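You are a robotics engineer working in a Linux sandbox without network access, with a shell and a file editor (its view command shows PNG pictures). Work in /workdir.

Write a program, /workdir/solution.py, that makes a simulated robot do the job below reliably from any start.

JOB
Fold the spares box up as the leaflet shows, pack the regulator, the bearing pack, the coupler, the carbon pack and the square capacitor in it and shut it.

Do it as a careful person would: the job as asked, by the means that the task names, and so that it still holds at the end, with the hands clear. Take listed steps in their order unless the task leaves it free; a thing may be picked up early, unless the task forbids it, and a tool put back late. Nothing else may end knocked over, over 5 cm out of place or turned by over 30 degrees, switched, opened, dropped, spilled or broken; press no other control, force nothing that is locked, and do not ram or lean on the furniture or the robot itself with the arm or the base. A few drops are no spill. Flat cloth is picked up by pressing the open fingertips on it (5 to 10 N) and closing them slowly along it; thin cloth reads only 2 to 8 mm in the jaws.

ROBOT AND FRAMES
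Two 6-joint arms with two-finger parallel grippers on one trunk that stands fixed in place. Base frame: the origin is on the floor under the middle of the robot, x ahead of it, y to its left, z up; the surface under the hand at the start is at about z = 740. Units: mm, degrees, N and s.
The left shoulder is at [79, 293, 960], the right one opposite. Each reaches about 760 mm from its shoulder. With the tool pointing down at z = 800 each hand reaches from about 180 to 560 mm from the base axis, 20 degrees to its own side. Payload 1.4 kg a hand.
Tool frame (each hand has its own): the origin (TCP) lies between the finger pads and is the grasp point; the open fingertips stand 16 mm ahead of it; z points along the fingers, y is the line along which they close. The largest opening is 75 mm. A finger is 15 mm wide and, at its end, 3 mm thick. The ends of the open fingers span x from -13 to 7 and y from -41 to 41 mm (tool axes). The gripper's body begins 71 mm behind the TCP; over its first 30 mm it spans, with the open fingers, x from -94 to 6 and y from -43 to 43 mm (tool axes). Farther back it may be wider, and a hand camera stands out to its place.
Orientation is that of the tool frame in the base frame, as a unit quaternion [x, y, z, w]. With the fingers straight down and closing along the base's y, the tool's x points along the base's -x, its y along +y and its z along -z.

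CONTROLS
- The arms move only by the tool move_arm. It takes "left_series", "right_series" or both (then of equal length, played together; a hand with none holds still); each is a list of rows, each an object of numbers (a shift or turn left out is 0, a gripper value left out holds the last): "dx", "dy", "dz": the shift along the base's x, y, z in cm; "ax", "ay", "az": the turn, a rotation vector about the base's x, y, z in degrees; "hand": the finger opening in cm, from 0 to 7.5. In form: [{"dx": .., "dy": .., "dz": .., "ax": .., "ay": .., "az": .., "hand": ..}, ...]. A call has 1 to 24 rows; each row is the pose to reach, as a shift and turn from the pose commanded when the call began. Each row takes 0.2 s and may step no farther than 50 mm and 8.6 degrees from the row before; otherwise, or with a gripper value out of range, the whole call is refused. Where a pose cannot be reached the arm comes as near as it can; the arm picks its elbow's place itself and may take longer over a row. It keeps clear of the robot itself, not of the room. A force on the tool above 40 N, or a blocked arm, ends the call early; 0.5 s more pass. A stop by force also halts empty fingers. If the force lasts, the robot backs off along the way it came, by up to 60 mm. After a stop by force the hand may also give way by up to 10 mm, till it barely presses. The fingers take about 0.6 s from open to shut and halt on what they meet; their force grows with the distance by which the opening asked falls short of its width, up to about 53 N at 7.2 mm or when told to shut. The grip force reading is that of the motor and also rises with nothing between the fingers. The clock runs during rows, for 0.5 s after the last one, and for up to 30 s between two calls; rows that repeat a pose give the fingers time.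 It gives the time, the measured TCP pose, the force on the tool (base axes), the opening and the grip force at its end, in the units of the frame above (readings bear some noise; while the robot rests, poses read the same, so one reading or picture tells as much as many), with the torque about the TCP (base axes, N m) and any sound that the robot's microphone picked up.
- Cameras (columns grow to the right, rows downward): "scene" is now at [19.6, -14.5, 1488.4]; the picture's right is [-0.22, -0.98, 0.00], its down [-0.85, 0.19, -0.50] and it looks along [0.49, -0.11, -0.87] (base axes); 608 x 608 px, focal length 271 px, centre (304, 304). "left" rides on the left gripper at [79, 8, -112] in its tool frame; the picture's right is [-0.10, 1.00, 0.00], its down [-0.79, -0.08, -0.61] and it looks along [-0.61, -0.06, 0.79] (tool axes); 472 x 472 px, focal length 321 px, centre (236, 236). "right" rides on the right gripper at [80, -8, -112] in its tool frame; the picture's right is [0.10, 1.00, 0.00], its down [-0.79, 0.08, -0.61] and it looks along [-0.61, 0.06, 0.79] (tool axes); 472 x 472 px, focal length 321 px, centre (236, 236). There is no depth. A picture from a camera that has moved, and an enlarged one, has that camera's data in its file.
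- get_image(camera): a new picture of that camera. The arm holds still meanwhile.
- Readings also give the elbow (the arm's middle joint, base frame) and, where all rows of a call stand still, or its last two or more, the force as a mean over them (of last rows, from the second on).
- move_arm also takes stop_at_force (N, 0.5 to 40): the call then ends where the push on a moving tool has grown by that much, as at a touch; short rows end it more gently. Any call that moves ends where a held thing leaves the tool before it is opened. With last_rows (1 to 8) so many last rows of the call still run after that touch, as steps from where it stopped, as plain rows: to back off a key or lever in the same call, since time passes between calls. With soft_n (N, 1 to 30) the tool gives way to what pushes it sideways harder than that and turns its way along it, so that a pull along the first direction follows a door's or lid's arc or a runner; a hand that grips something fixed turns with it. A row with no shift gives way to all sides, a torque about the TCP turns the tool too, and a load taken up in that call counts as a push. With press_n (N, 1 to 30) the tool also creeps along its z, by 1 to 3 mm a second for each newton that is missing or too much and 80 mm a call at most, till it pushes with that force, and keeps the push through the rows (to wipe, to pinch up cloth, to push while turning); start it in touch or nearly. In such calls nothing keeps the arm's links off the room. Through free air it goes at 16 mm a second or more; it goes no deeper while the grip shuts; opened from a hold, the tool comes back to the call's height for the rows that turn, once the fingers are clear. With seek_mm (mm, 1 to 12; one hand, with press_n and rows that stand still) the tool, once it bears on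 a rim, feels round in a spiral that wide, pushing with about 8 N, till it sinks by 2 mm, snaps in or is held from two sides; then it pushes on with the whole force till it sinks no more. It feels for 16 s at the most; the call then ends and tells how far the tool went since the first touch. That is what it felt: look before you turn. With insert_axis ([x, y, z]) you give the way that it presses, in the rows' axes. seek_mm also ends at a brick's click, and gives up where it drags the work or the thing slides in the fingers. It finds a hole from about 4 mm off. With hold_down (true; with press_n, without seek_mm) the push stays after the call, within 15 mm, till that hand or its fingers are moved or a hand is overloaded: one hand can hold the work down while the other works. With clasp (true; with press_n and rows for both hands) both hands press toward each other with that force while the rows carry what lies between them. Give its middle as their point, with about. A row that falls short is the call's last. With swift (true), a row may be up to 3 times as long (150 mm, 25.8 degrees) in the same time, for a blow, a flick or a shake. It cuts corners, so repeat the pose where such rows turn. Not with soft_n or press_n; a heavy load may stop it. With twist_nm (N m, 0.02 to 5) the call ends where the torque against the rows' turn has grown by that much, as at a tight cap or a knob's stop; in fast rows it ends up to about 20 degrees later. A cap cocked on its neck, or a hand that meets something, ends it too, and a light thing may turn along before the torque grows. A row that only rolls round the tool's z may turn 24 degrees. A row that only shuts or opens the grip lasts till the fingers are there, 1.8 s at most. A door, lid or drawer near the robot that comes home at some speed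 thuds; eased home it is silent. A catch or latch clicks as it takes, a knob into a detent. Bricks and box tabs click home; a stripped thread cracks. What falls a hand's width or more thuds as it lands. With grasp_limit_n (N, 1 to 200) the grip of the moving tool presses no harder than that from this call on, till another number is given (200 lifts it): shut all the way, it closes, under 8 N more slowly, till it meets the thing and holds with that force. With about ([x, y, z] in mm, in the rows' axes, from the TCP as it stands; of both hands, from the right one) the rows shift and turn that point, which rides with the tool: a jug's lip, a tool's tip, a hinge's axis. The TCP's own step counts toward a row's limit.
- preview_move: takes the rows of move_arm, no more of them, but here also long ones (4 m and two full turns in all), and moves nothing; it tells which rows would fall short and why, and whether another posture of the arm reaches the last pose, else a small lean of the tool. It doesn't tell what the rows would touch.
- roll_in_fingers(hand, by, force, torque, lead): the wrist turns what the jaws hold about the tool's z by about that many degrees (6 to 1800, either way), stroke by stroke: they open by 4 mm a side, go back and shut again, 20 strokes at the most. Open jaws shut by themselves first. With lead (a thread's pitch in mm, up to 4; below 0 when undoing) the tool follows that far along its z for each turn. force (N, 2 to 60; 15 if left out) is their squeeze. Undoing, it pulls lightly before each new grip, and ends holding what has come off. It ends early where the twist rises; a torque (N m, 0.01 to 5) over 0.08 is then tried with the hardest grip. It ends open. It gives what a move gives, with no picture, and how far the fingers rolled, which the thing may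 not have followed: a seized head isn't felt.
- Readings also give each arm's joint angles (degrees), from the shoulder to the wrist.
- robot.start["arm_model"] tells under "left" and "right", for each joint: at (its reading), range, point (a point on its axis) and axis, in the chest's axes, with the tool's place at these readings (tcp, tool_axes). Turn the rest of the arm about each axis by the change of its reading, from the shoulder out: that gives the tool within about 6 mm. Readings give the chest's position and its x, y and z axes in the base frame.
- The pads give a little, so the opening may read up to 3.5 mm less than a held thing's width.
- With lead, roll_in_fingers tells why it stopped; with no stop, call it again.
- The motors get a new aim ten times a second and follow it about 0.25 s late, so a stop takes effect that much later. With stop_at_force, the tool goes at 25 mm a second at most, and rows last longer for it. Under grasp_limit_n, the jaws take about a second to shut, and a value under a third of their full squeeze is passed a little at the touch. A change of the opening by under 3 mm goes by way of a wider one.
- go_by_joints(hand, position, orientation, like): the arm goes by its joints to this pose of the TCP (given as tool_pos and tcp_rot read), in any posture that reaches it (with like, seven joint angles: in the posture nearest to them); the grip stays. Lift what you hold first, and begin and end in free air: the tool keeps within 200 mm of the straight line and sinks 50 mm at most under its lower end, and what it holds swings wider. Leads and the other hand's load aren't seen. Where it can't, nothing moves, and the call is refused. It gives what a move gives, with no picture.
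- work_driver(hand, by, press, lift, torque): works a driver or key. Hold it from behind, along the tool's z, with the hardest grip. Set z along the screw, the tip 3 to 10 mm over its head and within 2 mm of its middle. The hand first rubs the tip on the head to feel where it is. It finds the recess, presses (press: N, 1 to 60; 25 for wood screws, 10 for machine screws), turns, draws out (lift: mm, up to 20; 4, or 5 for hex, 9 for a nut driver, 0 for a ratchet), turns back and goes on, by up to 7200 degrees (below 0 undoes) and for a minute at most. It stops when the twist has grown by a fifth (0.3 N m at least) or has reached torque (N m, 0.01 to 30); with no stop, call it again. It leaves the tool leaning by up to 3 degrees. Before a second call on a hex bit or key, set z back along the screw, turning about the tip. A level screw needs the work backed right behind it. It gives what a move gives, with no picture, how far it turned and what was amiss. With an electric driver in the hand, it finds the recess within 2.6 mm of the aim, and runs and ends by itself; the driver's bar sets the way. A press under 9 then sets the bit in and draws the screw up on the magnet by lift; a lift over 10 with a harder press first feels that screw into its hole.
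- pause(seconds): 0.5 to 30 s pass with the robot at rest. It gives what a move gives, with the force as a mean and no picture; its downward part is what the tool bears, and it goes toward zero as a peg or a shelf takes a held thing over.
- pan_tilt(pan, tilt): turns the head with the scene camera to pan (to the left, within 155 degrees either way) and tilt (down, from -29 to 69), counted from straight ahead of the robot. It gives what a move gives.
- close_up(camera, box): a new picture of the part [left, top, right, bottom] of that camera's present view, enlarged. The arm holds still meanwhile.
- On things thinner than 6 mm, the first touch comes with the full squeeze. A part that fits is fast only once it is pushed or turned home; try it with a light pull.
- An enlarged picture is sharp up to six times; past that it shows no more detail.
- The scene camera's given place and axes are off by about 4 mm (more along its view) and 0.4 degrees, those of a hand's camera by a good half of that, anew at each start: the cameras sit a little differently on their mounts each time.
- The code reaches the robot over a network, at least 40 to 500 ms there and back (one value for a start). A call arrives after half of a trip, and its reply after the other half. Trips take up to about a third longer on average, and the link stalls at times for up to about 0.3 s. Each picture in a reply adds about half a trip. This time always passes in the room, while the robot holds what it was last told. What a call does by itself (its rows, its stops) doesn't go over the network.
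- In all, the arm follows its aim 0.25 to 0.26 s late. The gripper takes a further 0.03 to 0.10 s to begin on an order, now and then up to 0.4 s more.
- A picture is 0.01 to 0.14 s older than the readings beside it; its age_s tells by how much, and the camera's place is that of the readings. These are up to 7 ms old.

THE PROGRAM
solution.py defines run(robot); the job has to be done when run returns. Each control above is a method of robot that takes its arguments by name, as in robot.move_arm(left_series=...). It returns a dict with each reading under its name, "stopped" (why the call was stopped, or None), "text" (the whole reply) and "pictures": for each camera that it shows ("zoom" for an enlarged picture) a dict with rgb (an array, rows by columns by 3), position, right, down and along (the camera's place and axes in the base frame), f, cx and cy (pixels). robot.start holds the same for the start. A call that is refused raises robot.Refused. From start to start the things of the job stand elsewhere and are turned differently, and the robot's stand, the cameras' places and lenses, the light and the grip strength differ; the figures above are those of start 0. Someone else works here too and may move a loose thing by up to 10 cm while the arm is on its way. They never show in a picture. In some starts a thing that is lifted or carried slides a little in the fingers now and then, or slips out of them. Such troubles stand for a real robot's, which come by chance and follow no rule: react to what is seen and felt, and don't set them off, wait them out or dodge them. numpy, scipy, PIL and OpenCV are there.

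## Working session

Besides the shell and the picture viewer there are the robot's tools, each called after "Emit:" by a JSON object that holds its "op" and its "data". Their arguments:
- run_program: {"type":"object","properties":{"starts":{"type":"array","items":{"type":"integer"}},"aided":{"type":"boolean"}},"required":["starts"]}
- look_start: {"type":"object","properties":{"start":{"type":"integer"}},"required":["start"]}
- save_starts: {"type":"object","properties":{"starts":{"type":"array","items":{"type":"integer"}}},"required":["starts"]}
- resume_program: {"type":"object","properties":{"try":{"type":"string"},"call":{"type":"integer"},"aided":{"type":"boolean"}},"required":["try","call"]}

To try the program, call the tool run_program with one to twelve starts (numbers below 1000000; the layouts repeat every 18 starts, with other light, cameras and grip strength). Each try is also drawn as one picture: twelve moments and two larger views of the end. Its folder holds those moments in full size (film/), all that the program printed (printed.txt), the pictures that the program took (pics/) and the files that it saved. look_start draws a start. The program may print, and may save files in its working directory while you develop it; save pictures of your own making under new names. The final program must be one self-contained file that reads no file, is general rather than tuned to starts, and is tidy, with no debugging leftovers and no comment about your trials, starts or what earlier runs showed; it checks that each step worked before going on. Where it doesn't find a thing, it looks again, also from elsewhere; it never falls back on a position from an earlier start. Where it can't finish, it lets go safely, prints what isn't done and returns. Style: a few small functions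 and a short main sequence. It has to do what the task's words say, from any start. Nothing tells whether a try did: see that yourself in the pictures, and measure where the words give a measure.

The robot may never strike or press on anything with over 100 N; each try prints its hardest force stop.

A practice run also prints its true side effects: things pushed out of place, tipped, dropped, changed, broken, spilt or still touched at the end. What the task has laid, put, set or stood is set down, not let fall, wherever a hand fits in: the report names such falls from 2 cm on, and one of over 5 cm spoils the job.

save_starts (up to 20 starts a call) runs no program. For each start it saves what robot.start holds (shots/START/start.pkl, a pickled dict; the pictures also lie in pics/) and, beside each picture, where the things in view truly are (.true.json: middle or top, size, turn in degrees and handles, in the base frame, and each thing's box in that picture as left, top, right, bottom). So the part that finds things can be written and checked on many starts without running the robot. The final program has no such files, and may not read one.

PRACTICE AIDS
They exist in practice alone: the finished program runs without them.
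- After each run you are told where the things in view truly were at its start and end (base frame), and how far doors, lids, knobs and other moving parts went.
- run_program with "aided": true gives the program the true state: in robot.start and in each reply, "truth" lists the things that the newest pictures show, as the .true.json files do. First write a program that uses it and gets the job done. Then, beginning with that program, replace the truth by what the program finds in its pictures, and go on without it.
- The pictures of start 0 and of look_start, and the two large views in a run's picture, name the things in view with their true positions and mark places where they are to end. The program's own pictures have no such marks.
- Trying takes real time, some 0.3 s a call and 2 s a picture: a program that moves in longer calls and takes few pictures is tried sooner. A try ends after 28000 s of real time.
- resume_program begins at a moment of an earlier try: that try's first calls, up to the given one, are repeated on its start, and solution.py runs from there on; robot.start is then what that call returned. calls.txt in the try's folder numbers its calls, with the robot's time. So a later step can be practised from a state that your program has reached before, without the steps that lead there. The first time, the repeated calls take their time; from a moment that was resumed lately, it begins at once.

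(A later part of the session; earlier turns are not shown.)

```bash
cd /workdir && cat src/plan.py src/survey.py
```

```text
def to_block(points, low, high):
    return np.linalg.norm(points - np.clip(points, low, high), axis=-1)


def to_robot(points):
    return np.minimum(to_block(points, *CHEST), to_block(points, *TRUNK))


def off_plate(centres, radii):
    return (to_block(centres[..., 8:-4, :], *PLATE) - np.maximum(radii[8:-4], 40)).min(-1) - 34


def freedom(rig, side, q, width, avoid=None, beside=None):
    """The least room, in mm, that an arm has at these joint angles: to the robot, the room and what it must avoid."""
    centres, radii = balls(side, q, width)
    room = np.minimum(off_plate(centres, radii), (rig.room.distance(centres[..., :-4, :]) - radii[:-4]).min(-1))
    room = np.minimum(room, 3 * (centres[..., 4:, 2] - TABLE - radii[4:] + 5).min(-1))
    for spots, size in filter(None, (avoid, beside, rig.room.things())):
        gaps = cdist(centres.reshape(-1, 3), spots) - size
        room = np.minimum(room, (gaps.min(1).reshape(centres.shape[:-1]) - radii).min(-1))
    return room


SPOTS = np.r_[RIM_POINT[::3], [(x, y, 0) for x in range(-60, 61, 30) for y in range(160, 270, 30)]]
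SPOT_PANEL = np.r_[RIM_PANEL[::3], np.full(20, NAMES.index("lid"))]


def card_spots(state, but=()):
    """The raised panels, as things to keep clear of."""
    spots = on_panels(state, SPOT_PANEL, SPOTS)
    keep = (spots[:, 2] > TABLE + 8) & ~np.isin(SPOT_PANEL, [NAMES.index(name) for name in but])
    return (spots[keep], -6) if keep.any() else None


def postures(side, steps):
    """Joint angles, their slack, the openings and the forces along a path, or along many paths at once."""
    tips, axes, widths, forces = (np.stack(np.broadcast_arrays(*values), axis) for values, axis in zip(zip(*steps), (-2, -3, -1, -2)))
    q, slack = inverse(side, tips, axes)
    return q, slack, np.broadcast_to(widths, slack.shape), forces


def ease(rig, side, steps, avoid=None, beside=None):
    """How easily an arm takes a path, from 0 (just so) to 20 (with room to spare)."""
    q, slack, widths, forces = postures(side, steps)
    score = np.array(np.minimum(2 * (slack.min(-1) - 2), 20))
    for room in (lambda q, widths: off_plate(*balls(side, q + joint_load(side, q, forces)[0], widths)),
                 lambda q, _: np.where(forces[:, 2] < -10, rig.room.inside_edge(forward(side, q)[0]) - 25, 99),
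                 lambda q, _: np.interp(joint_load(side, q, forces)[1], (0.5, 0.85, 1), (-4, 3, 20)),
                 lambda q, widths: freedom(rig, side, q, widths, avoid, beside)):
        hopeful = score >= min(-10, score.max())
        score[hopeful] = np.minimum(score[hopeful], room(q[hopeful], widths[hopeful]).min(-1))
        score[~hopeful] -= 100
    return score


def swept(side, steps, margin):
    q, _, widths, _ = postures(side, steps)
    centres, radii = balls(side, q, widths)
    return centres.reshape(-1, 3), np.tile(radii, len(steps)) + margin


# A plan's path gives, for a state of the box, the hand's steps in stages.
Plan = namedtuple("Plan", "score side path")
DISLIKE = dict(along=1.5, skew=8, lean=5, sway=3, first=1.5, last=4, x=1.5, y=2, twist=8, tilt=3, short=3)


def plans(rig, state, maker, choices, touches=(), sides=HANDS, beside=None):
    """The easiest ways, best first, to take a path: by which hand and with which of the choices."""
    table = np.array(list(product(*choices.values())), float)
    cost = np.abs(table) / (np.abs(table).max(0) + 1e-9) @ [DISLIKE.get(name, 0) for name in choices]
    cost, found = cost + rig.setbacks * np.random.default_rng(rig.setbacks).random(len(cost)) * 4, []
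    for side in sides:
        steps = sum(maker(state, side, **dict(zip(choices, table.T))), [])
        scores = ease(rig, side, steps, card_spots(state, touches), beside) - (cost - cost.min())
        found += [Plan(scores[i], side, partial(maker, side=side, **dict(zip(choices, table[i])))) for i in np.argsort(-scores)[:5]]
    return sorted(found, key=lambda plan: -plan.score)


def worst(team):
    return min(plan.score for plan in team)


def single(rig, maker, choices, touches):
    """A planner for work that takes one hand."""
    return lambda state: plans(rig, state, maker, choices, touches)[:1]


def standing(rig, side):
    return balls(side, rig.joints(side), rig.arms[side].opening)


def raised(step, by):
    return step._replace(tip=step.tip + by * Z, force=np.zeros(3))


def drawn_back(step, by):
    return step._replace(tip=step.tip - by * step.axes[..., 2], force=np.zeros(3))


def travel(rig, side, goal, grip=200):
    """Take a hand through free air to a pose, by the lowest way that is clear."""
    start, end = rig.joints(side), inverse(side, goal.tip, goal.axes)[0]
    ways, shares = [], np.r_[1:12, 11.6, 11.9, 12][:, None] / 12
    for lift, swing in product((0, 6, 12, 20, 30, 42), (0, 15, 35)):
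        detour = np.array([swing * np.sign(BASE[side][1]), -lift, -lift / 4, lift / 2, 0, 0])
        q = start + (end - start) * (1 - np.cos(np.pi * shares)) / 2 + detour * np.sin(np.pi * shares)
        q = np.clip(q, Q_LOW + 2, Q_HIGH - 2)
        poses = forward(side, q)[:2]
        room = freedom(rig, side, q, np.full(len(q), goal.width), card_spots(rig.state), standing(rig, other(side)))
        room[inverse(side, *poses)[1] < 0] = -100
        ways.append((np.sum(np.minimum(room - 25, 0) ** 2 + np.maximum(60 - room, 0) / 3) + lift * (1 if grip == 200 else 3) + swing, poses))
    pace = np.interp(min(start[2], end[2]), (-45, -10), (22, 40))
    rig.move(side, [Step(*pose, goal.width) for pose in zip(*min(ways, key=lambda way: way[0])[1])], pace, grip)


def parked(side, pan):
    return Step(*forward(side, np.array([pan, -45, 25, 55, 0, 0]))[:2], 75)


def parking(rig, side):
    return parked(side, heading(-rig.room.edge[0]) + (45 if side == "left" else 0))._replace(width=rig.arms[side].width)


def away(rig, side):
    return np.linalg.norm(parking(rig, side).tip - rig.tool(side).tip)


def park(rig, *sides):
    """Draw arms back to where they hide least of the table."""
    for side in sides:
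        if away(rig, side) > 30:
            travel(rig, side, parking(rig, side))


def approach(rig, plan):
    """Go to the head of a planned path, look from there, and give the path for what is seen."""
    travel(rig, plan.side, plan.path(rig.state)[0][0])
    if estimate(rig, [hand_view(rig, plan.side)]) < 0.3:
        raise Trouble("the box is not where it was")
    return plan.path(rig.state)


def unsettled(rig, state, name, shove):
    """A state, and its spread after work on a flap that may have shoved the box by so many mm."""
    def doubt_of(each):
        if each in FRONT and state[ANGLE["inner wall"]] > 80:
            return 0.8
        near = name is not None and each in family(name)
        return 30 if each == name else (3, 8)[near] if abs(state[ANGLE[each]]) > 4 else (0.4, 1)[near]
    spread = rig.spread.copy()
    spread[BOX] = spread[:, BOX] = 0
    spread[BOX, BOX] = np.square([shove, shove, 0.4 * shove, *map(doubt_of, ANGLE)])
    return state, spread


SPRUNG = {"lid": [{"back wall": wall, "lid": lid} for wall, lid in ((40, 22), (60, 22), (50, 38), (50, 52), (82, 45), (84, 68))]}


def review(rig, name=None, hope=None):
    """See where the box is and whether it is folded as hoped: from where the hands have left off, and from the head."""
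    views = [hand_view(rig, side) for side in HANDS if away(rig, side) > 30 and name != "lid"]
    park(rig, *HANDS)
    guesses = [rig.state] + [with_angles(rig.state, angles) for angles in (hope, *SPRUNG.get(name, ())) if angles]
    near, far = ([unsettled(rig, guess, name, shove) for guess in guesses for shove in shoves] for shoves in ([10], [20, 45]))
    if estimate(rig, views + [box_view(rig)], near) < 0.6 and estimate(rig, [box_view(rig)], far) < 0.4:
        find_box(rig, name)
    tell(rig, "RESULT")


def withdraw(rig):
    """Let go with both hands and lift them clear."""
    for side in HANDS:
        here = rig.tool(side)
        if here.tip[2] < TABLE + 130:
            loose = here._replace(width=75 if here.width > 6 else 18)
            ways = [raised(drawn_back(loose, back), up) for back, up in ((0, 90), (45, 55), (80, 0), (35, 20))]
            with suppress(Trouble):
                rig.move(side, [loose] * 4 + [max(ways, key=lambda way: min(5, ease(rig, side, [way])))], 12)


def grid(low, high, cell, height=TABLE):
    x, y = np.mgrid[low[0]:high[0]:cell, low[1]:high[1]:cell]
    return np.dstack([x, y, np.full(x.shape, height)])


def seen_on(view, state, points):
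    """The logarithms of the colours that a picture shows at a grid of points, and where it shows any."""
    pixels = view.project(state, points)
    return np.log(sample(view.smooth, pixels, 0) + 8), sample(view.covered, pixels, 1) == 0


def opened(mask, size):
    return cv2.morphologyEx(mask.astype(np.uint8), cv2.MORPH_OPEN, np.ones((size, size))) > 0


def largest(mask):
    labels = cv2.connectedComponents(mask.astype(np.uint8))[1]
    return mask & (labels == np.bincount(labels[mask], minlength=1).argmax())


def inwards(mask):
    return cv2.distanceTransform(mask.astype(np.uint8), cv2.DIST_L2, 5)


CELL = 4
MAP, AHEAD = grid((-200, -1000), (1200, 1000), CELL), np.array([450, 0, TABLE])


def cells_of(points):
    cell = np.clip(np.round((points - MAP[0, 0])[..., :2] / CELL), 0, np.subtract(MAP.shape[:2], 1)).astype(int)
    return cell[..., 0], cell[..., 1]


class Room:
    """The table as the head sees it: its near edge, its walls, the card, and whatever else stands on it."""

    def __init__(self, view, state):
        colour, self.known = seen_on(view, state, MAP)
        red, green, blue = cv2.GaussianBlur(colour, (0, 0), 1).transpose(2, 0, 1)
        near = self.known & (MAP[..., 0] > 200) & (np.hypot(MAP[..., 0], MAP[..., 1]) < 800)
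        bare = near & (red - green < np.quantile((red - green)[near], 0.2))
        redder, browner = (shade - np.median(shade[bare]) for shade in (red - green, red - blue))
        seeds = 1 * opened(abs(redder) < 0.045, 3) + 2 * opened(abs(redder) > 0.08, 2)
        regions = cv2.watershed(np.exp(colour).clip(0, 255).astype(np.uint8), np.where(self.known, seeds, 2).astype(np.int32))
        self.bare = opened(regions == 1, 3)
        self.square_up(MAP[opened(self.bare, 7) & (MAP[..., 0] > PLATE[1][0])])
        self.card = largest(opened(self.known & (browner > 0.3) & (self.inside_edge(MAP) > 8) & (self.off_walls(MAP) > 8), 3))
        self.open = (cv2.GaussianBlur((self.bare | self.card) * 1.0, (0, 0), 35 / CELL) > 0.3) & (self.inside_edge(MAP) > 0)
        self.parts, self.clear = {}, np.full(self.bare.shape, 999.0)

    def square_up(self, cells):
        """Find the rectangle whose sides the bare table follows farthest."""
        ways = rot(Z, np.arange(0, 360, 0.5)) @ X
        ahead = cells[::2] @ ways.T
        ends = np.sort(ahead, axis=0)[-8]
        length = (ahead > ends - 12).sum(0) * 2 * CELL**2 / 12
        sides = np.arange(0, 720, 180) + length.reshape(4, -1).sum(0).argmax()
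        front = sides[ends[sides].argmin()]
        self.edge = ways[front], ends[front]
        self.walls = [(ways[i], ends[i]) for i in sides if i != front and length[i] > 300]

    def chart(self, covered):
        """Note how far each cell is from the things that must be left alone."""
        taken = opened(self.known & ~self.bare & ~covered & (self.inside_edge(MAP) > 12) & (self.off_walls(MAP) > 12), 5)
        self.clear = CELL * (inwards(~taken) - inwards(taken))

    def inside_edge(self, points):
        return self.edge[1] - points @ self.edge[0]

    def off_walls(self, points):
        return np.min([end - points @ way for way, end in self.walls + [(Z, 3000)]], axis=0)

    def distance(self, points):
        """The distance to the walls and to other things, taken to rise at 60 degrees from where they are seen to begin."""
        return np.minimum(self.off_walls(points) + 5, 0.87 * self.clear[cells_of(points)] + 0.5 * (points[..., 2] - TABLE))

    def things(self):
        parts = list(self.parts.values())
        return (np.array([part.centre for part in parts]),
                np.array([np.hypot(*part.size[:2]) / 2 - 4 for part in parts])) if parts else None


def find_blank(room):
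    """The place and turn at which the flat blank covers the most card and the least bare table."""
    found, worth = [], (room.card * 1.0 - room.bare).astype(np.float32)
    for yaw in np.arange(-180, 180, 2) + heading(room.edge[0]) % 360:
        shape = panel_at(grid((-340, -340), (341, 341), CELL) @ rot(Z, yaw)) >= 0
        cover = cv2.filter2D(worth, -1, shape.astype(np.float32), borderType=cv2.BORDER_CONSTANT)
        found.append((cover.max(), *MAP.reshape(-1, 3)[cover.argmax(), :2], yaw))
    return max(found)[1:]


# The parts in their order: length, width and height of the body, colour, and place in the box.
Kind = namedtuple("Kind", "size colour berth")
KINDS = {"regulator": Kind((44, 44, 21), "white", (-44, 41)), "bearing pack": Kind((40, 40, 18), "blue", (-46, -31)),
         "coupler": Kind((40, 40, 17), "black", (2, 5)), "carbon pack": Kind((50, 28, 20), "green", (45, -33)),
         "square capacitor": Kind((38, 20, 28), "black", (48, 43))}
Part = namedtuple("Part", "centre yaw size score", defaults=(1,))


def corners_of(name, part):
    ring = polar(0.5, np.arange(0, 360, 15)) if name == "coupler" else span(-0.5, 0.5, -0.5, 0.5)
    return part.centre + np.array([(x, y, z) for x, y in ring for z in (-0.5, 0.5)]) * part.size @ rot(Z, part.yaw).T


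def likeness(colour, cell, tint):
    """How much each cell of a map looks like a part of this colour, from 0 to 1."""
    red, green, blue = colour.transpose(2, 0, 1)
    ground = cv2.medianBlur((colour * 45).astype(np.uint8), int(60 / cell) * 2 + 1) / 45
    lighter, grey = green - ground[..., 1], np.interp(np.ptp(colour, axis=2), (0.3, 0.42), (1, 0))
    plain = {"white": np.interp(lighter, (0.05, 0.2), (0, 1)) * grey, "black": np.interp(lighter, (-0.45, -0.2), (1, 0)) * grey}
    if tint in plain:
        return plain[tint]
    greener = green - red - np.maximum(ground[..., 1] - ground[..., 0], 0.05)
    hue = np.minimum(blue - green - 0.12, blue - red - 0.15) if tint == "blue" else np.minimum(greener, green - blue + 0.15)
    hue = np.interp(hue, (0.08, 0.2), (0, 1))
    return np.maximum(hue, sum(plain.values()) * (inwards(~opened(hue > 0.5, int(6 / cell))) < 15 / cell))


def edge_ways(image, strong):
    """For each cell, how sharp an edge runs there, split by the way that it faces."""
    dx, dy = np.gradient(np.atleast_3d(image), axis=(0, 1))
    ways = np.dstack([(dx * dx - dy * dy).sum(2), 2 * (dx * dy).sum(2)])
    return ways / (np.linalg.norm(ways, axis=2, keepdims=True) + strong**2)


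def stencil(name, part, eye, cell, half):
    """What a part looks like in a level map through its middle: the edges of its outline and top, and its colour inside but not around."""
    sight = corners_of(name, part) - eye
    spots = (eye + sight * (part.centre[2] - eye[2]) / sight[:, 2:] - part.centre)[:, 1::-1] / cell + half
    shape, top = (cv2.fillConvexPoly(np.zeros((2 * half + 1,) * 2), cv2.convexHull(np.int32(corners * 16)), 1, shift=4)
                  for corners in (spots, spots[1::2]))
    edges, around = edge_ways(cv2.GaussianBlur(np.dstack([shape, top]), (0, 0), 1), 0.3), (shape == 0) & (inwards(shape == 0) < 7 / cell)
    lit = top if KINDS[name].colour == "white" else shape
    return np.dstack([edges / np.linalg.norm(edges, axis=2).sum(), lit / lit.sum() - around / around.sum()])


def sightings(rig, view, name, about, radius, cell=1.0):
    """The places near a point of the table where a part may lie, the best fit first."""
    size, half, slack = KINDS[name].size, int(52 / cell), int(20 / cell)
    points = grid(about - radius - 78, about + radius + 78, cell, TABLE + size[2] / 2)
    colour, known = seen_on(view, rig.state, points)
    marks = np.dstack([edge_ways(colour, 0.06), likeness(colour, cell, KINDS[name].colour)]) * known[..., None]
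    blobs = cv2.GaussianBlur(marks[..., 2], (0, 0), 11 / cell) - cv2.GaussianBlur(marks[..., 2], (0, 0), 24 / cell)
    blobs *= (np.linalg.norm((points - about)[..., :2], axis=2) < radius) & (rig.room.open & (rig.room.clear > 0))[cells_of(points)]
    for part in (part for key, part in rig.room.parts.items() if key != name):
        blobs *= np.linalg.norm(points - part.centre, axis=2) > 22
    peaks = np.argwhere((blobs == cv2.dilate(blobs, np.ones((slack, slack)))) & (blobs > 0.1))
    found, eye = [], view.pose(rig.state)[0]
    for i, j in peaks:
        near, fits = marks[i - half - slack:i + half + slack + 1, j - half - slack:j + half + slack + 1].astype(np.float32), []
        for yaw in [0] if name == "coupler" else range(0, 90 if size[0] == size[1] else 180, int(4 * cell)):
            shape = stencil(name, Part(points[i, j], yaw, size), eye, cell, half).astype(np.float32)
            _, score, _, (dj, di) = cv2.minMaxLoc(cv2.matchTemplate(near, shape, cv2.TM_CCORR))
            fits.append(Part(points[i + di - slack, j + dj - slack], yaw, size, score / 2))
        found.append(best(fits))
    return sorted(found, key=lambda part: -part.score)


def lookout(side, spot):
    """A high pose from which a hand's camera sees a spot on the table."""
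    way = (spot - BASE[side]) * (1, 1, 0)
    short = np.linalg.norm(way) - np.clip(np.linalg.norm(way) - 130, 290, 470)
    axes = leaning(side, spot, np.degrees(np.arctan2(short + 80, 330)) - 20) @ rot(Z, heading(way)) @ DOWN
    return Step(spot - short * unit(way) + 200 * Z, axes, 75)


def lookouts(rig, likely):
    """Pictures of the table in reach: from the head, then from the hands and the head as the arms swing about, likely spots first."""
    bare = MAP[rig.room.bare]
    reach = np.vstack([bare[(to_shoulders(bare).min(1) < 800) & (bare[:, 0] > PLATE[1][0])], *likely])
    yield scene_view(rig, reach)
    spots = [(side, BASE[side] + rot(Z, pan) @ X * 500) for side, pan in product(HANDS, (-25, 25))]
    for side, spot in [(nearer_hand(spot), spot) for spot in likely] + spots:
        if ease(rig, side, [lookout(side, spot)], card_spots(rig.state)) > 0:
            travel(rig, side, lookout(side, spot))
            views = hand_view(rig, side), scene_view(rig, reach)
            park(rig, side)
            yield from views


def closer_look(rig, view, name, spot):
    """The fits of a part near a spot, unless another part of its colour fits better there."""
    view = scene_view(rig, spot[None]) if view.camera == "scene" else view
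    fits = {key: sightings(rig, view, key, spot, 25) for key in KINDS if KINDS[key].colour == KINDS[name].colour}
    return [part for part in fits[name] if part.score > best(sum(fits.values(), [])).score - 0.03]


def locate(rig, name):
    """Find a part anywhere on the table. Near where it was last seen, less likeness will do."""
    last = rig.room.parts.get(name)
    for view in lookouts(rig, [last.centre] if last else []):
        found = [part for rough in sightings(rig, view, name, last.centre if last else AHEAD, 680, 2.5)[:3] if rough.score > 0.25
                 for part in closer_look(rig, view, name, rough.centre)]
        [note(rig, f"{name[:3]} {part.score:.2f}", part=(name, part)) for part in sorted(found, key=lambda p: -p.score)[:1]]
        found = [part._replace(score=part.score + 0.12 * bool(last and np.linalg.norm(part.centre - last.centre) < 110)) for part in found]
        if found and best(found).score > 0.45:
            rig.room.parts[name] = best(found)
            return
    raise Trouble(f"the {name} is not to be seen")


def find_box(rig, name):
    """Find the box wherever there is card on the table, however it is turned."""
    card = MAP[Room(picture(rig, "scene"), rig.state).card]
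    middle = on_panels(placed(rig.state, 0 * Z), SPOT_PANEL, SPOTS).mean(0)
    places = [(*(card.mean(0) - rot(Z, yaw) @ middle)[:2], yaw) for yaw in rig.state[2] + np.arange(-150, 181, 30) if len(card)]
    priors = [unsettled(rig, placed(rig.state, place), name, 25) for place in places]
    if not priors or estimate(rig, [scene_view(rig, np.r_[card + 40 * (X + Y), card - 40 * (X + Y)])], priors) < 0.4:
        raise Trouble("the box is not to be seen")


def survey(rig):
    """Draw the arms back and find the table, the blank and the parts."""
    for side, pan in zip(HANDS, (-5, -45)):
        rig.move(side, [parked(side, pan)], 40)
    for _ in range(2):
        rig.overview = picture(rig, "scene")
        rig.room = Room(rig.overview, rig.state)
        park(rig, *HANDS)
    rig.state[PLACE] = find_blank(rig.room)
    for name in reversed(KINDS):
        locate(rig, name)
    covered = CELL * inwards(panel_at((MAP - (*rig.state[:2], 0)) @ rot(Z, rig.state[2])) < 0) < 14
    rig.room.chart(covered | (cdist(MAP.reshape(-1, 3), rig.room.things()[0]).min(1) < 48).reshape(covered.shape))
    if estimate(rig, [box_view(rig)]) < 0.35:
        raise Trouble("the blank is not to be seen")


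def calibrate(rig):
    """Let each hand look at the blank from afar and from close by, to learn how far it is from where it reads."""
    for side in HANDS:
        views = [picture(rig, side)]
        travel(rig, side, lookout(side, panel_frames(rig.state)["floor"][1]))
        rig.arms[side].camera_shift = camera_shift(views + [hand_view(rig, side), View(rig, side, rig.robot.start["pictures"][side])])
        estimate(rig, [hand_view(rig, side)])
        for rolls in ((-60, -30), (30, 60)):
            plan = plans(rig, rig.state, hold_path, dict(HOLDS, y=(-110, -50), roll=rolls), sides=[side])[0]
            travel(rig, side, raised(plan.path(rig.state)[0][0], 50)._replace(width=75))
            estimate(rig, [hand_view(rig, side)])
        park(rig, side)
        note(rig, f"{rig.state[ERROR[side]]} {rig.state[MOUNT[side]]} {rig.arms[side].camera_shift}")
```

```bash
cd /workdir && cat src/pack.py src/main.py
```

```text
def reach_path(state, side, part, lean, turn, twist=0, tilt=0, short=0, goal=None, goals=None):
    """Jaws come down on both sides of a part, where it lies or where it is to lie."""
    axes = rot(Z, part.yaw + turn + twist) @ rot(Y, -lean) @ rot(Z, tilt) @ DOWN
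    if goals is None:
        foot = part.centre - part.size[2] / 2 * Z
        width = np.minimum(75, np.where(turn % 180, *part.size[:2]) + 25 + 0.7 * np.abs(twist + 0.75 * tilt))
    else:
        foot, width = goals[np.int_(goal)], part.size[0] + 8
    up = max(7, part.size[2] - 16) + abs(lean) / 16 + np.abs(tilt) / 6
    low = Step(foot + (9 - np.asarray(short))[..., None] * axes[..., 2] * (1, 1, 0) + np.multiply.outer(up, Z), axes, width)
    return [raised(drawn_back(low, 45), 45), raised(drawn_back(low, 15), 30), low],


LEANS = (-15, 0, 12, 22, 30, 36)
SQUARE = dict(turn=(0, 90, 180, 270), twist=(0, -8, 8))
ANYHOW = dict(SQUARE, twist=range(-40, 41, 8), tilt=(0, -20, 20), short=(0, 5, 10))


@contextmanager
def ignoring(rig, *names):
    """Leave parts out of the things to keep clear of."""
    parts = rig.room.parts
    rig.room.parts = {name: part for name, part in parts.items() if name not in names}
    try:
        yield parts[names[0]]
    finally:
        rig.room.parts = parts


def takes(name, choices):
    """The sets of choices for taking a part up. Along its length it is only taken squarely."""
    length, width, _ = KINDS[name].size
    if name == "coupler":
        return [dict(choices, turn=range(0, 360, 10), twist=[0])]
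    return [choices] if length == width else [dict(choices, turn=(0, 180)), dict(SQUARE, turn=(90, 270), short=(0, 5))]


def plan_carry(rig, state, name, goals=None):
    """The easiest plans to take a part up and to set it down level, in its berth or else at one of some places."""
    if goals is None:
        goals, picks, puts, leans = berth(state, name), SQUARE, SQUARE, LEANS
    else:
        picks, puts, leans = ANYHOW, dict(turn=range(0, 360, 15)), LEANS + (43, 48, 52, 55)
    found = []
    with ignoring(rig, name) as part:
        for side, lean in product(HANDS, leans):
            pick = put = best(plans(rig, state, partial(reach_path, part=part, lean=lean), choices, sides=[side])[0]
                              for choices in takes(name, picks))
            if pick.score > -15:
                how = dict(part=part._replace(yaw=state[2]), lean=lean, tilt=pick.path.keywords.get("tilt", 0), goals=goals)
                put = plans(rig, state, partial(reach_path, **how), dict(puts, goal=range(len(goals))), sides=[side])[0]
            found.append((min(pick.score, put.score, 8) - abs(lean - 15) / 8, (pick, put)))
    return max(found, key=lambda way: way[0])[1]


def aim_at(rig, name, part, pick):
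    """Hover over a part until it is seen to lie still where the jaws are aimed, and tell where that is."""
    planned, period = part, 90 if part.size[0] == part.size[1] else 180
    for looks in range(5):
        head = pick.path(rig.state, part=part)[0][0]
        rig.move(pick.side, [head], 15) if looks else travel(rig, pick.side, head)
        seen = sight_part(rig, pick.side, name, planned)
        twist = (name != "coupler") * ((seen.yaw - planned.yaw + period / 2) % period - period / 2)
        if max(np.linalg.norm(seen.centre - planned.centre), 2 * abs(twist)) > 30 + 3 * rig.setbacks:
            break
        shift = seen.centre - part.centre
        part = seen._replace(centre=part.centre + shift / max(1, looks), yaw=planned.yaw + twist)
        if np.linalg.norm(shift) < 4 * looks:
            return part
    raise Trouble(f"the {name} has moved")


def sight_part(rig, side, name, part, least=0.3):
    """Where a hand sees a part. The flatter it looks, the less it is trusted for the distance."""
    view = hand_view(rig, side)
    found, sight = sightings(rig, view, name, part.centre, 45), unit(part.centre - view.pose(rig.state)[0]) * (1, 1, 0)
    if not found or found[0].score < least:
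        raise Trouble(f"the {name} is not under the hand")
    seen = found[0]._replace(centre=found[0].centre - sight * np.clip(sight @ (found[0].centre - part.centre), -15, 15) * (sight @ sight))
    note(rig, f"h{seen.score:.2f}", part=(name, seen))
    return seen


def carry(rig, name, pick, place):
    """Take a part up and set it down elsewhere."""
    side, arm = pick.side, rig.arms[pick.side]
    show(pick, place)
    if worst((pick, place)) < -15:
        raise Trouble(f"the {name} is out of reach")

    def holding(steps, pace, rest=0):
        rig.move(side, [step._replace(width=0) for step in steps], pace, grip=25, rest=rest)
        note(rig, f"w{arm.opening:.0f}")
        if arm.opening < 12:
            raise Trouble(f"the {name} is not in the jaws")
    with ignoring(rig, name) as part:
        high, low, taken = pick.path(rig.state, part=aim_at(rig, name, part, pick))[0]
        rig.move(side, [low, taken], 12)
        holding([taken], 12, rest=12)
        holding([low, high], 20)
        travel(rig, side, place.path(rig.state)[0][0]._replace(width=0), grip=25)
        if to_box(rig, rig.tool(side).tip[None]) < 55:
            estimate(rig, [hand_view(rig, side), box_view(rig)], [unsettled(rig, rig.state, None, 10)])
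        high, low, down = place.path(rig.state)[0]
        holding([low, down, down._replace(force=-2 * Z)], 10)
        rig.move(side, [step._replace(width=arm.opening + 12) for step in [down] * 4 + [low, high]], 12)
    goal = place.path.keywords["goals"][int(place.path.keywords["goal"])]
    rig.room.parts[name] = part._replace(centre=goal + part.size[2] / 2 * Z, yaw=part.yaw + heading(down.axes @ taken.axes[0]))
    with suppress(Trouble):
        rig.room.parts[name] = sight_part(rig, side, name, rig.room.parts[name], least=0.45)


def to_box(rig, points, stops=()):
    """How far spots on the table are from the box, seen from above, where it stands and on its way through some stops."""
    stops = np.array([rig.state[PLACE]] * 2 + list(stops))
    states = [placed(rig.state, place) for place in np.unique(np.linspace(stops[:-1], stops[1:], 5).reshape(-1, 3), axis=0)]
    return np.min([cdist(points[:, :2], np.r_[on_panels(state, SPOT_PANEL, SPOTS), [state[PLACE]]][:, :2]).min(1) for state in states], 0)


def to_shoulders(spots):
    return cdist(spots, list(BASE.values()))


def nearer_hand(spot):
    return HANDS[to_shoulders([spot]).argmin()]


def sight_room(rig, state, spots):
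    """How well the box keeps clear of the lines along which the head and the nearer hand look at spots on the table."""
    far = to_shoulders(spots)
    back = np.array(list(BASE.values()))[far.argmin(1)] + np.outer(np.interp(far.min(1), (550, 730), (490, 110)), Z)
    lines = spots + np.multiply.outer(np.arange(30, 220, 20), unit(np.array([back - spots, rig.overview.eye - spots])))
    return cdist(lines.reshape(-1, 3), on_panels(state, SPOT_PANEL, SPOTS)).min(1).reshape(-1, len(spots)).min(0) - 30


def free_places(rig, name):
    """The places where a part would lie clear of everything else."""
    spots, others = MAP[30::5, ::5].reshape(-1, 3), [part.centre for key, part in rig.room.parts.items() if key != name]
    return spots[(rig.room.distance(spots) > 50) & (rig.room.inside_edge(spots) > 45) & rig.room.known[cells_of(spots)]
                 & (cdist(spots, others).min(1) > 72) & (to_shoulders(spots).min(1) < 700) & (to_box(rig, spots) > 50)]


def clear_away(rig, name, stops):
    """Set a part aside if it lies on the blank or in the way that the box is to take."""
    spots = np.r_[[rig.room.parts[name].centre], free_places(rig, name)]
    worth = (np.minimum(to_box(rig, spots, stops), 65) + 2 * np.minimum(to_box(rig, spots), 65)
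             - np.linalg.norm(spots - spots[0], axis=1) / 25 - np.maximum(to_shoulders(spots).min(1), 640) / 6)
    spots = spots[np.argsort(-worth)[:min(60, np.sum(worth > worth[0] + 15))]]
    for first in range(0, len(spots), 5):
        team = plan_carry(rig, rig.state, name, spots[first:first + 5])
        if worst(team) > -2:
            return carry(rig, name, *team)


def berth(state, name):
    R, t = panel_frames(state)["floor"]
    return (t + R @ (*KINDS[name].berth, CARD / 2))[None]


def pack_planner(rig):
    """A planner for reaching every part's place in the box with a hand that leans little, at best the hand nearer to that part."""
    parts, names = rig.room.parts, set(KINDS) - set(rig.packed)

    def reach(state, name):
        path = partial(reach_path, part=parts[name]._replace(yaw=state[2]), lean=22, goals=berth(state, name))
        side = nearer_hand(parts[name].centre)
        near = plans(rig, state, path, dict(SQUARE, goal=[0]), sides=[side])[0]
        far = near if near.score > -2 else plans(rig, state, path, dict(SQUARE, goal=[0]), sides=[other(side)])[0]
        return best([near, far._replace(score=min(far.score, -2))])

    def planner(state):
        sight = sight_room(rig, state, np.array([parts[name].centre for name in names]))
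        room = min(rig.room.inside_edge(panel_frames(state)["floor"][1]) - 95, *sight)
        return [Plan(room, None, None)] + [reach(state, name) for name in names]
    return planner


def in_box(rig, name):
    """Whether a part lies in the box, and clear of where the lid's wings and flap go unless that has been tried often enough."""
    R, t = panel_frames(rig.state)["floor"]
    beyond = np.abs((corners_of(name, rig.room.parts[name]) - t) @ R)[:, :2] - (85, 73)
    return beyond.max() < (8 if rig.setbacks > 1 else 0)


def pack(rig, name):
    """Put a part in its place in the box, or else where it can be taken up in a better way."""
    review(rig)
    if not in_box(rig, name):
        team = plan_carry(rig, rig.state, name)
        if worst(team) < -2 - 1.5 * rig.setbacks:
            spots = free_places(rig, name)
            spots = spots[np.argsort(to_shoulders(spots).max(1) - 2 * np.minimum(to_box(rig, spots), 90) - 999 * (sight_room(rig, rig.state, spots) > 0))]
            team = plan_carry(rig, rig.state, name, spots[:36:3])
        carry(rig, name, *team)


def fold(rig, name, least, way, tries=5, clicks=0, **how):
    """Work on a flap in some way until it rests at this angle at least, and so many tabs have clicked."""
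    setbacks = 0
    while (before := flap(rig.state, name)[1]) < least or rig.clicks < clicks:
        if not tries:
            raise Trouble(f"the {name} does not stay folded")
        stage(rig, way, name)
        try:
            hope = way(rig, name, **how)
        except Trouble as trouble:
            print(f"{name}: {trouble}")
            hope = withdraw(rig)
        review(rig, name, hope)
        tries, setbacks = tries - 1, setbacks + (flap(rig.state, name)[1] < before + 2)
        rig.setbacks = setbacks
    rig.setbacks = 0


def handle(rig, name, way, done, tries=8):
    """Move a part in some way until that has worked, and find it anew after any mishap."""
    for rig.setbacks in range(tries):
        stage(rig, way, name)
        try:
            way(rig, name)
            park(rig, *HANDS)
            if done(name):
                rig.setbacks = 0
                return
        except Trouble as trouble:
            print(trouble)
            withdraw(rig)
            park(rig, *HANDS)
            locate(rig, name)
    raise Trouble(f"the {name} could not be moved")


def clear_table(rig, stops=((380, -110, 115), (380, -110, 175))):
    for name in 2 * sorted(set(KINDS) - set(rig.packed), key=lambda name: to_box(rig, rig.room.parts[name].centre[None])):
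        handle(rig, name, partial(clear_away, stops=stops), bool)


def easiest_first(rig, names, planner):
    left = list(names)
    while left:
        left.sort(key=lambda name: worst(planner(rig, name)(rig.state)))
        yield left.pop()


def raise_side(rig, name):
    return peel(rig, name) if rig.state[ANGLE[name]] < 11 else squeeze(rig, name, 152)


def fold_sides(rig):
    for name in easiest_first(rig, SIDES, peel_planner):
        fold(rig, name, 81, raise_side, tries=12)


def fold_ears(rig, least=80):
    for name in easiest_first(rig, [name for name in EARS if rig.state[ANGLE[name]] < least], ear_planner):
        fold(rig, name, 80, push_ear)


def fold_front(rig):
    if rig.state[ANGLE["wall top"]] < 20:
        fold_ears(rig, 70)
        fold(rig, "front wall", 9, bow, peak=55)
    fold(rig, "wall top", 20, snap)
    fold(rig, "wall top", 58, squeeze, tries=6, peak=130)
    fold(rig, "front wall", 30, raise_wall)
    fold(rig, "wall top", 170, roll_wall, clicks=2)


def fold_lid(rig):
    if rig.state[ANGLE["back wall"]] < 8:
        fold_ears(rig, 72)
    fold(rig, "back wall", 16, bow, peak=70)
    for name in easiest_first(rig, WINGS + ["lid flap"], grab_planner):
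        fold(rig, name, 20, grab)
    for less in (0, 3, 3):
        fold(rig, "lid flap", 58 - less, squeeze, peak=120)
        for name in WINGS:
            fold(rig, name, 91 - less, squeeze, tries=7, peak=162)


def pack_parts(rig):
    arrange(rig, pack_planner(rig))
    for name in KINDS:
        if name not in rig.packed:
            handle(rig, name, pack, partial(in_box, rig))
            rig.packed.append(name)


def shut_lid(rig):
    review(rig)
    fold(rig, "lid", 85, shut, tries=3)


def attempt(rig, work):
    """Do one stage of the job, letting go and looking anew after any mishap, and tell whether it got done."""
    for _ in range(3):
        try:
            work(rig)
            return True
        except Exception as trouble:
            print(trouble)
            note(rig, "ATTEMPT")
            with suppress(Exception):
                withdraw(rig)
                review(rig)
    return False


STAGES = survey, calibrate, clear_table, fold_sides, fold_ears, fold_front, fold_lid, pack_parts, shut_lid


def run(robot):
    rig, left = Rig(robot), list(STAGES)
    while left and attempt(rig, left[0]):
        left.pop(0)
    undone = ", ".join(work.__name__.replace("_", " ") for work in left)
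    print(f"Not done: {undone}." if left else "The box is folded, packed and shut.")
```

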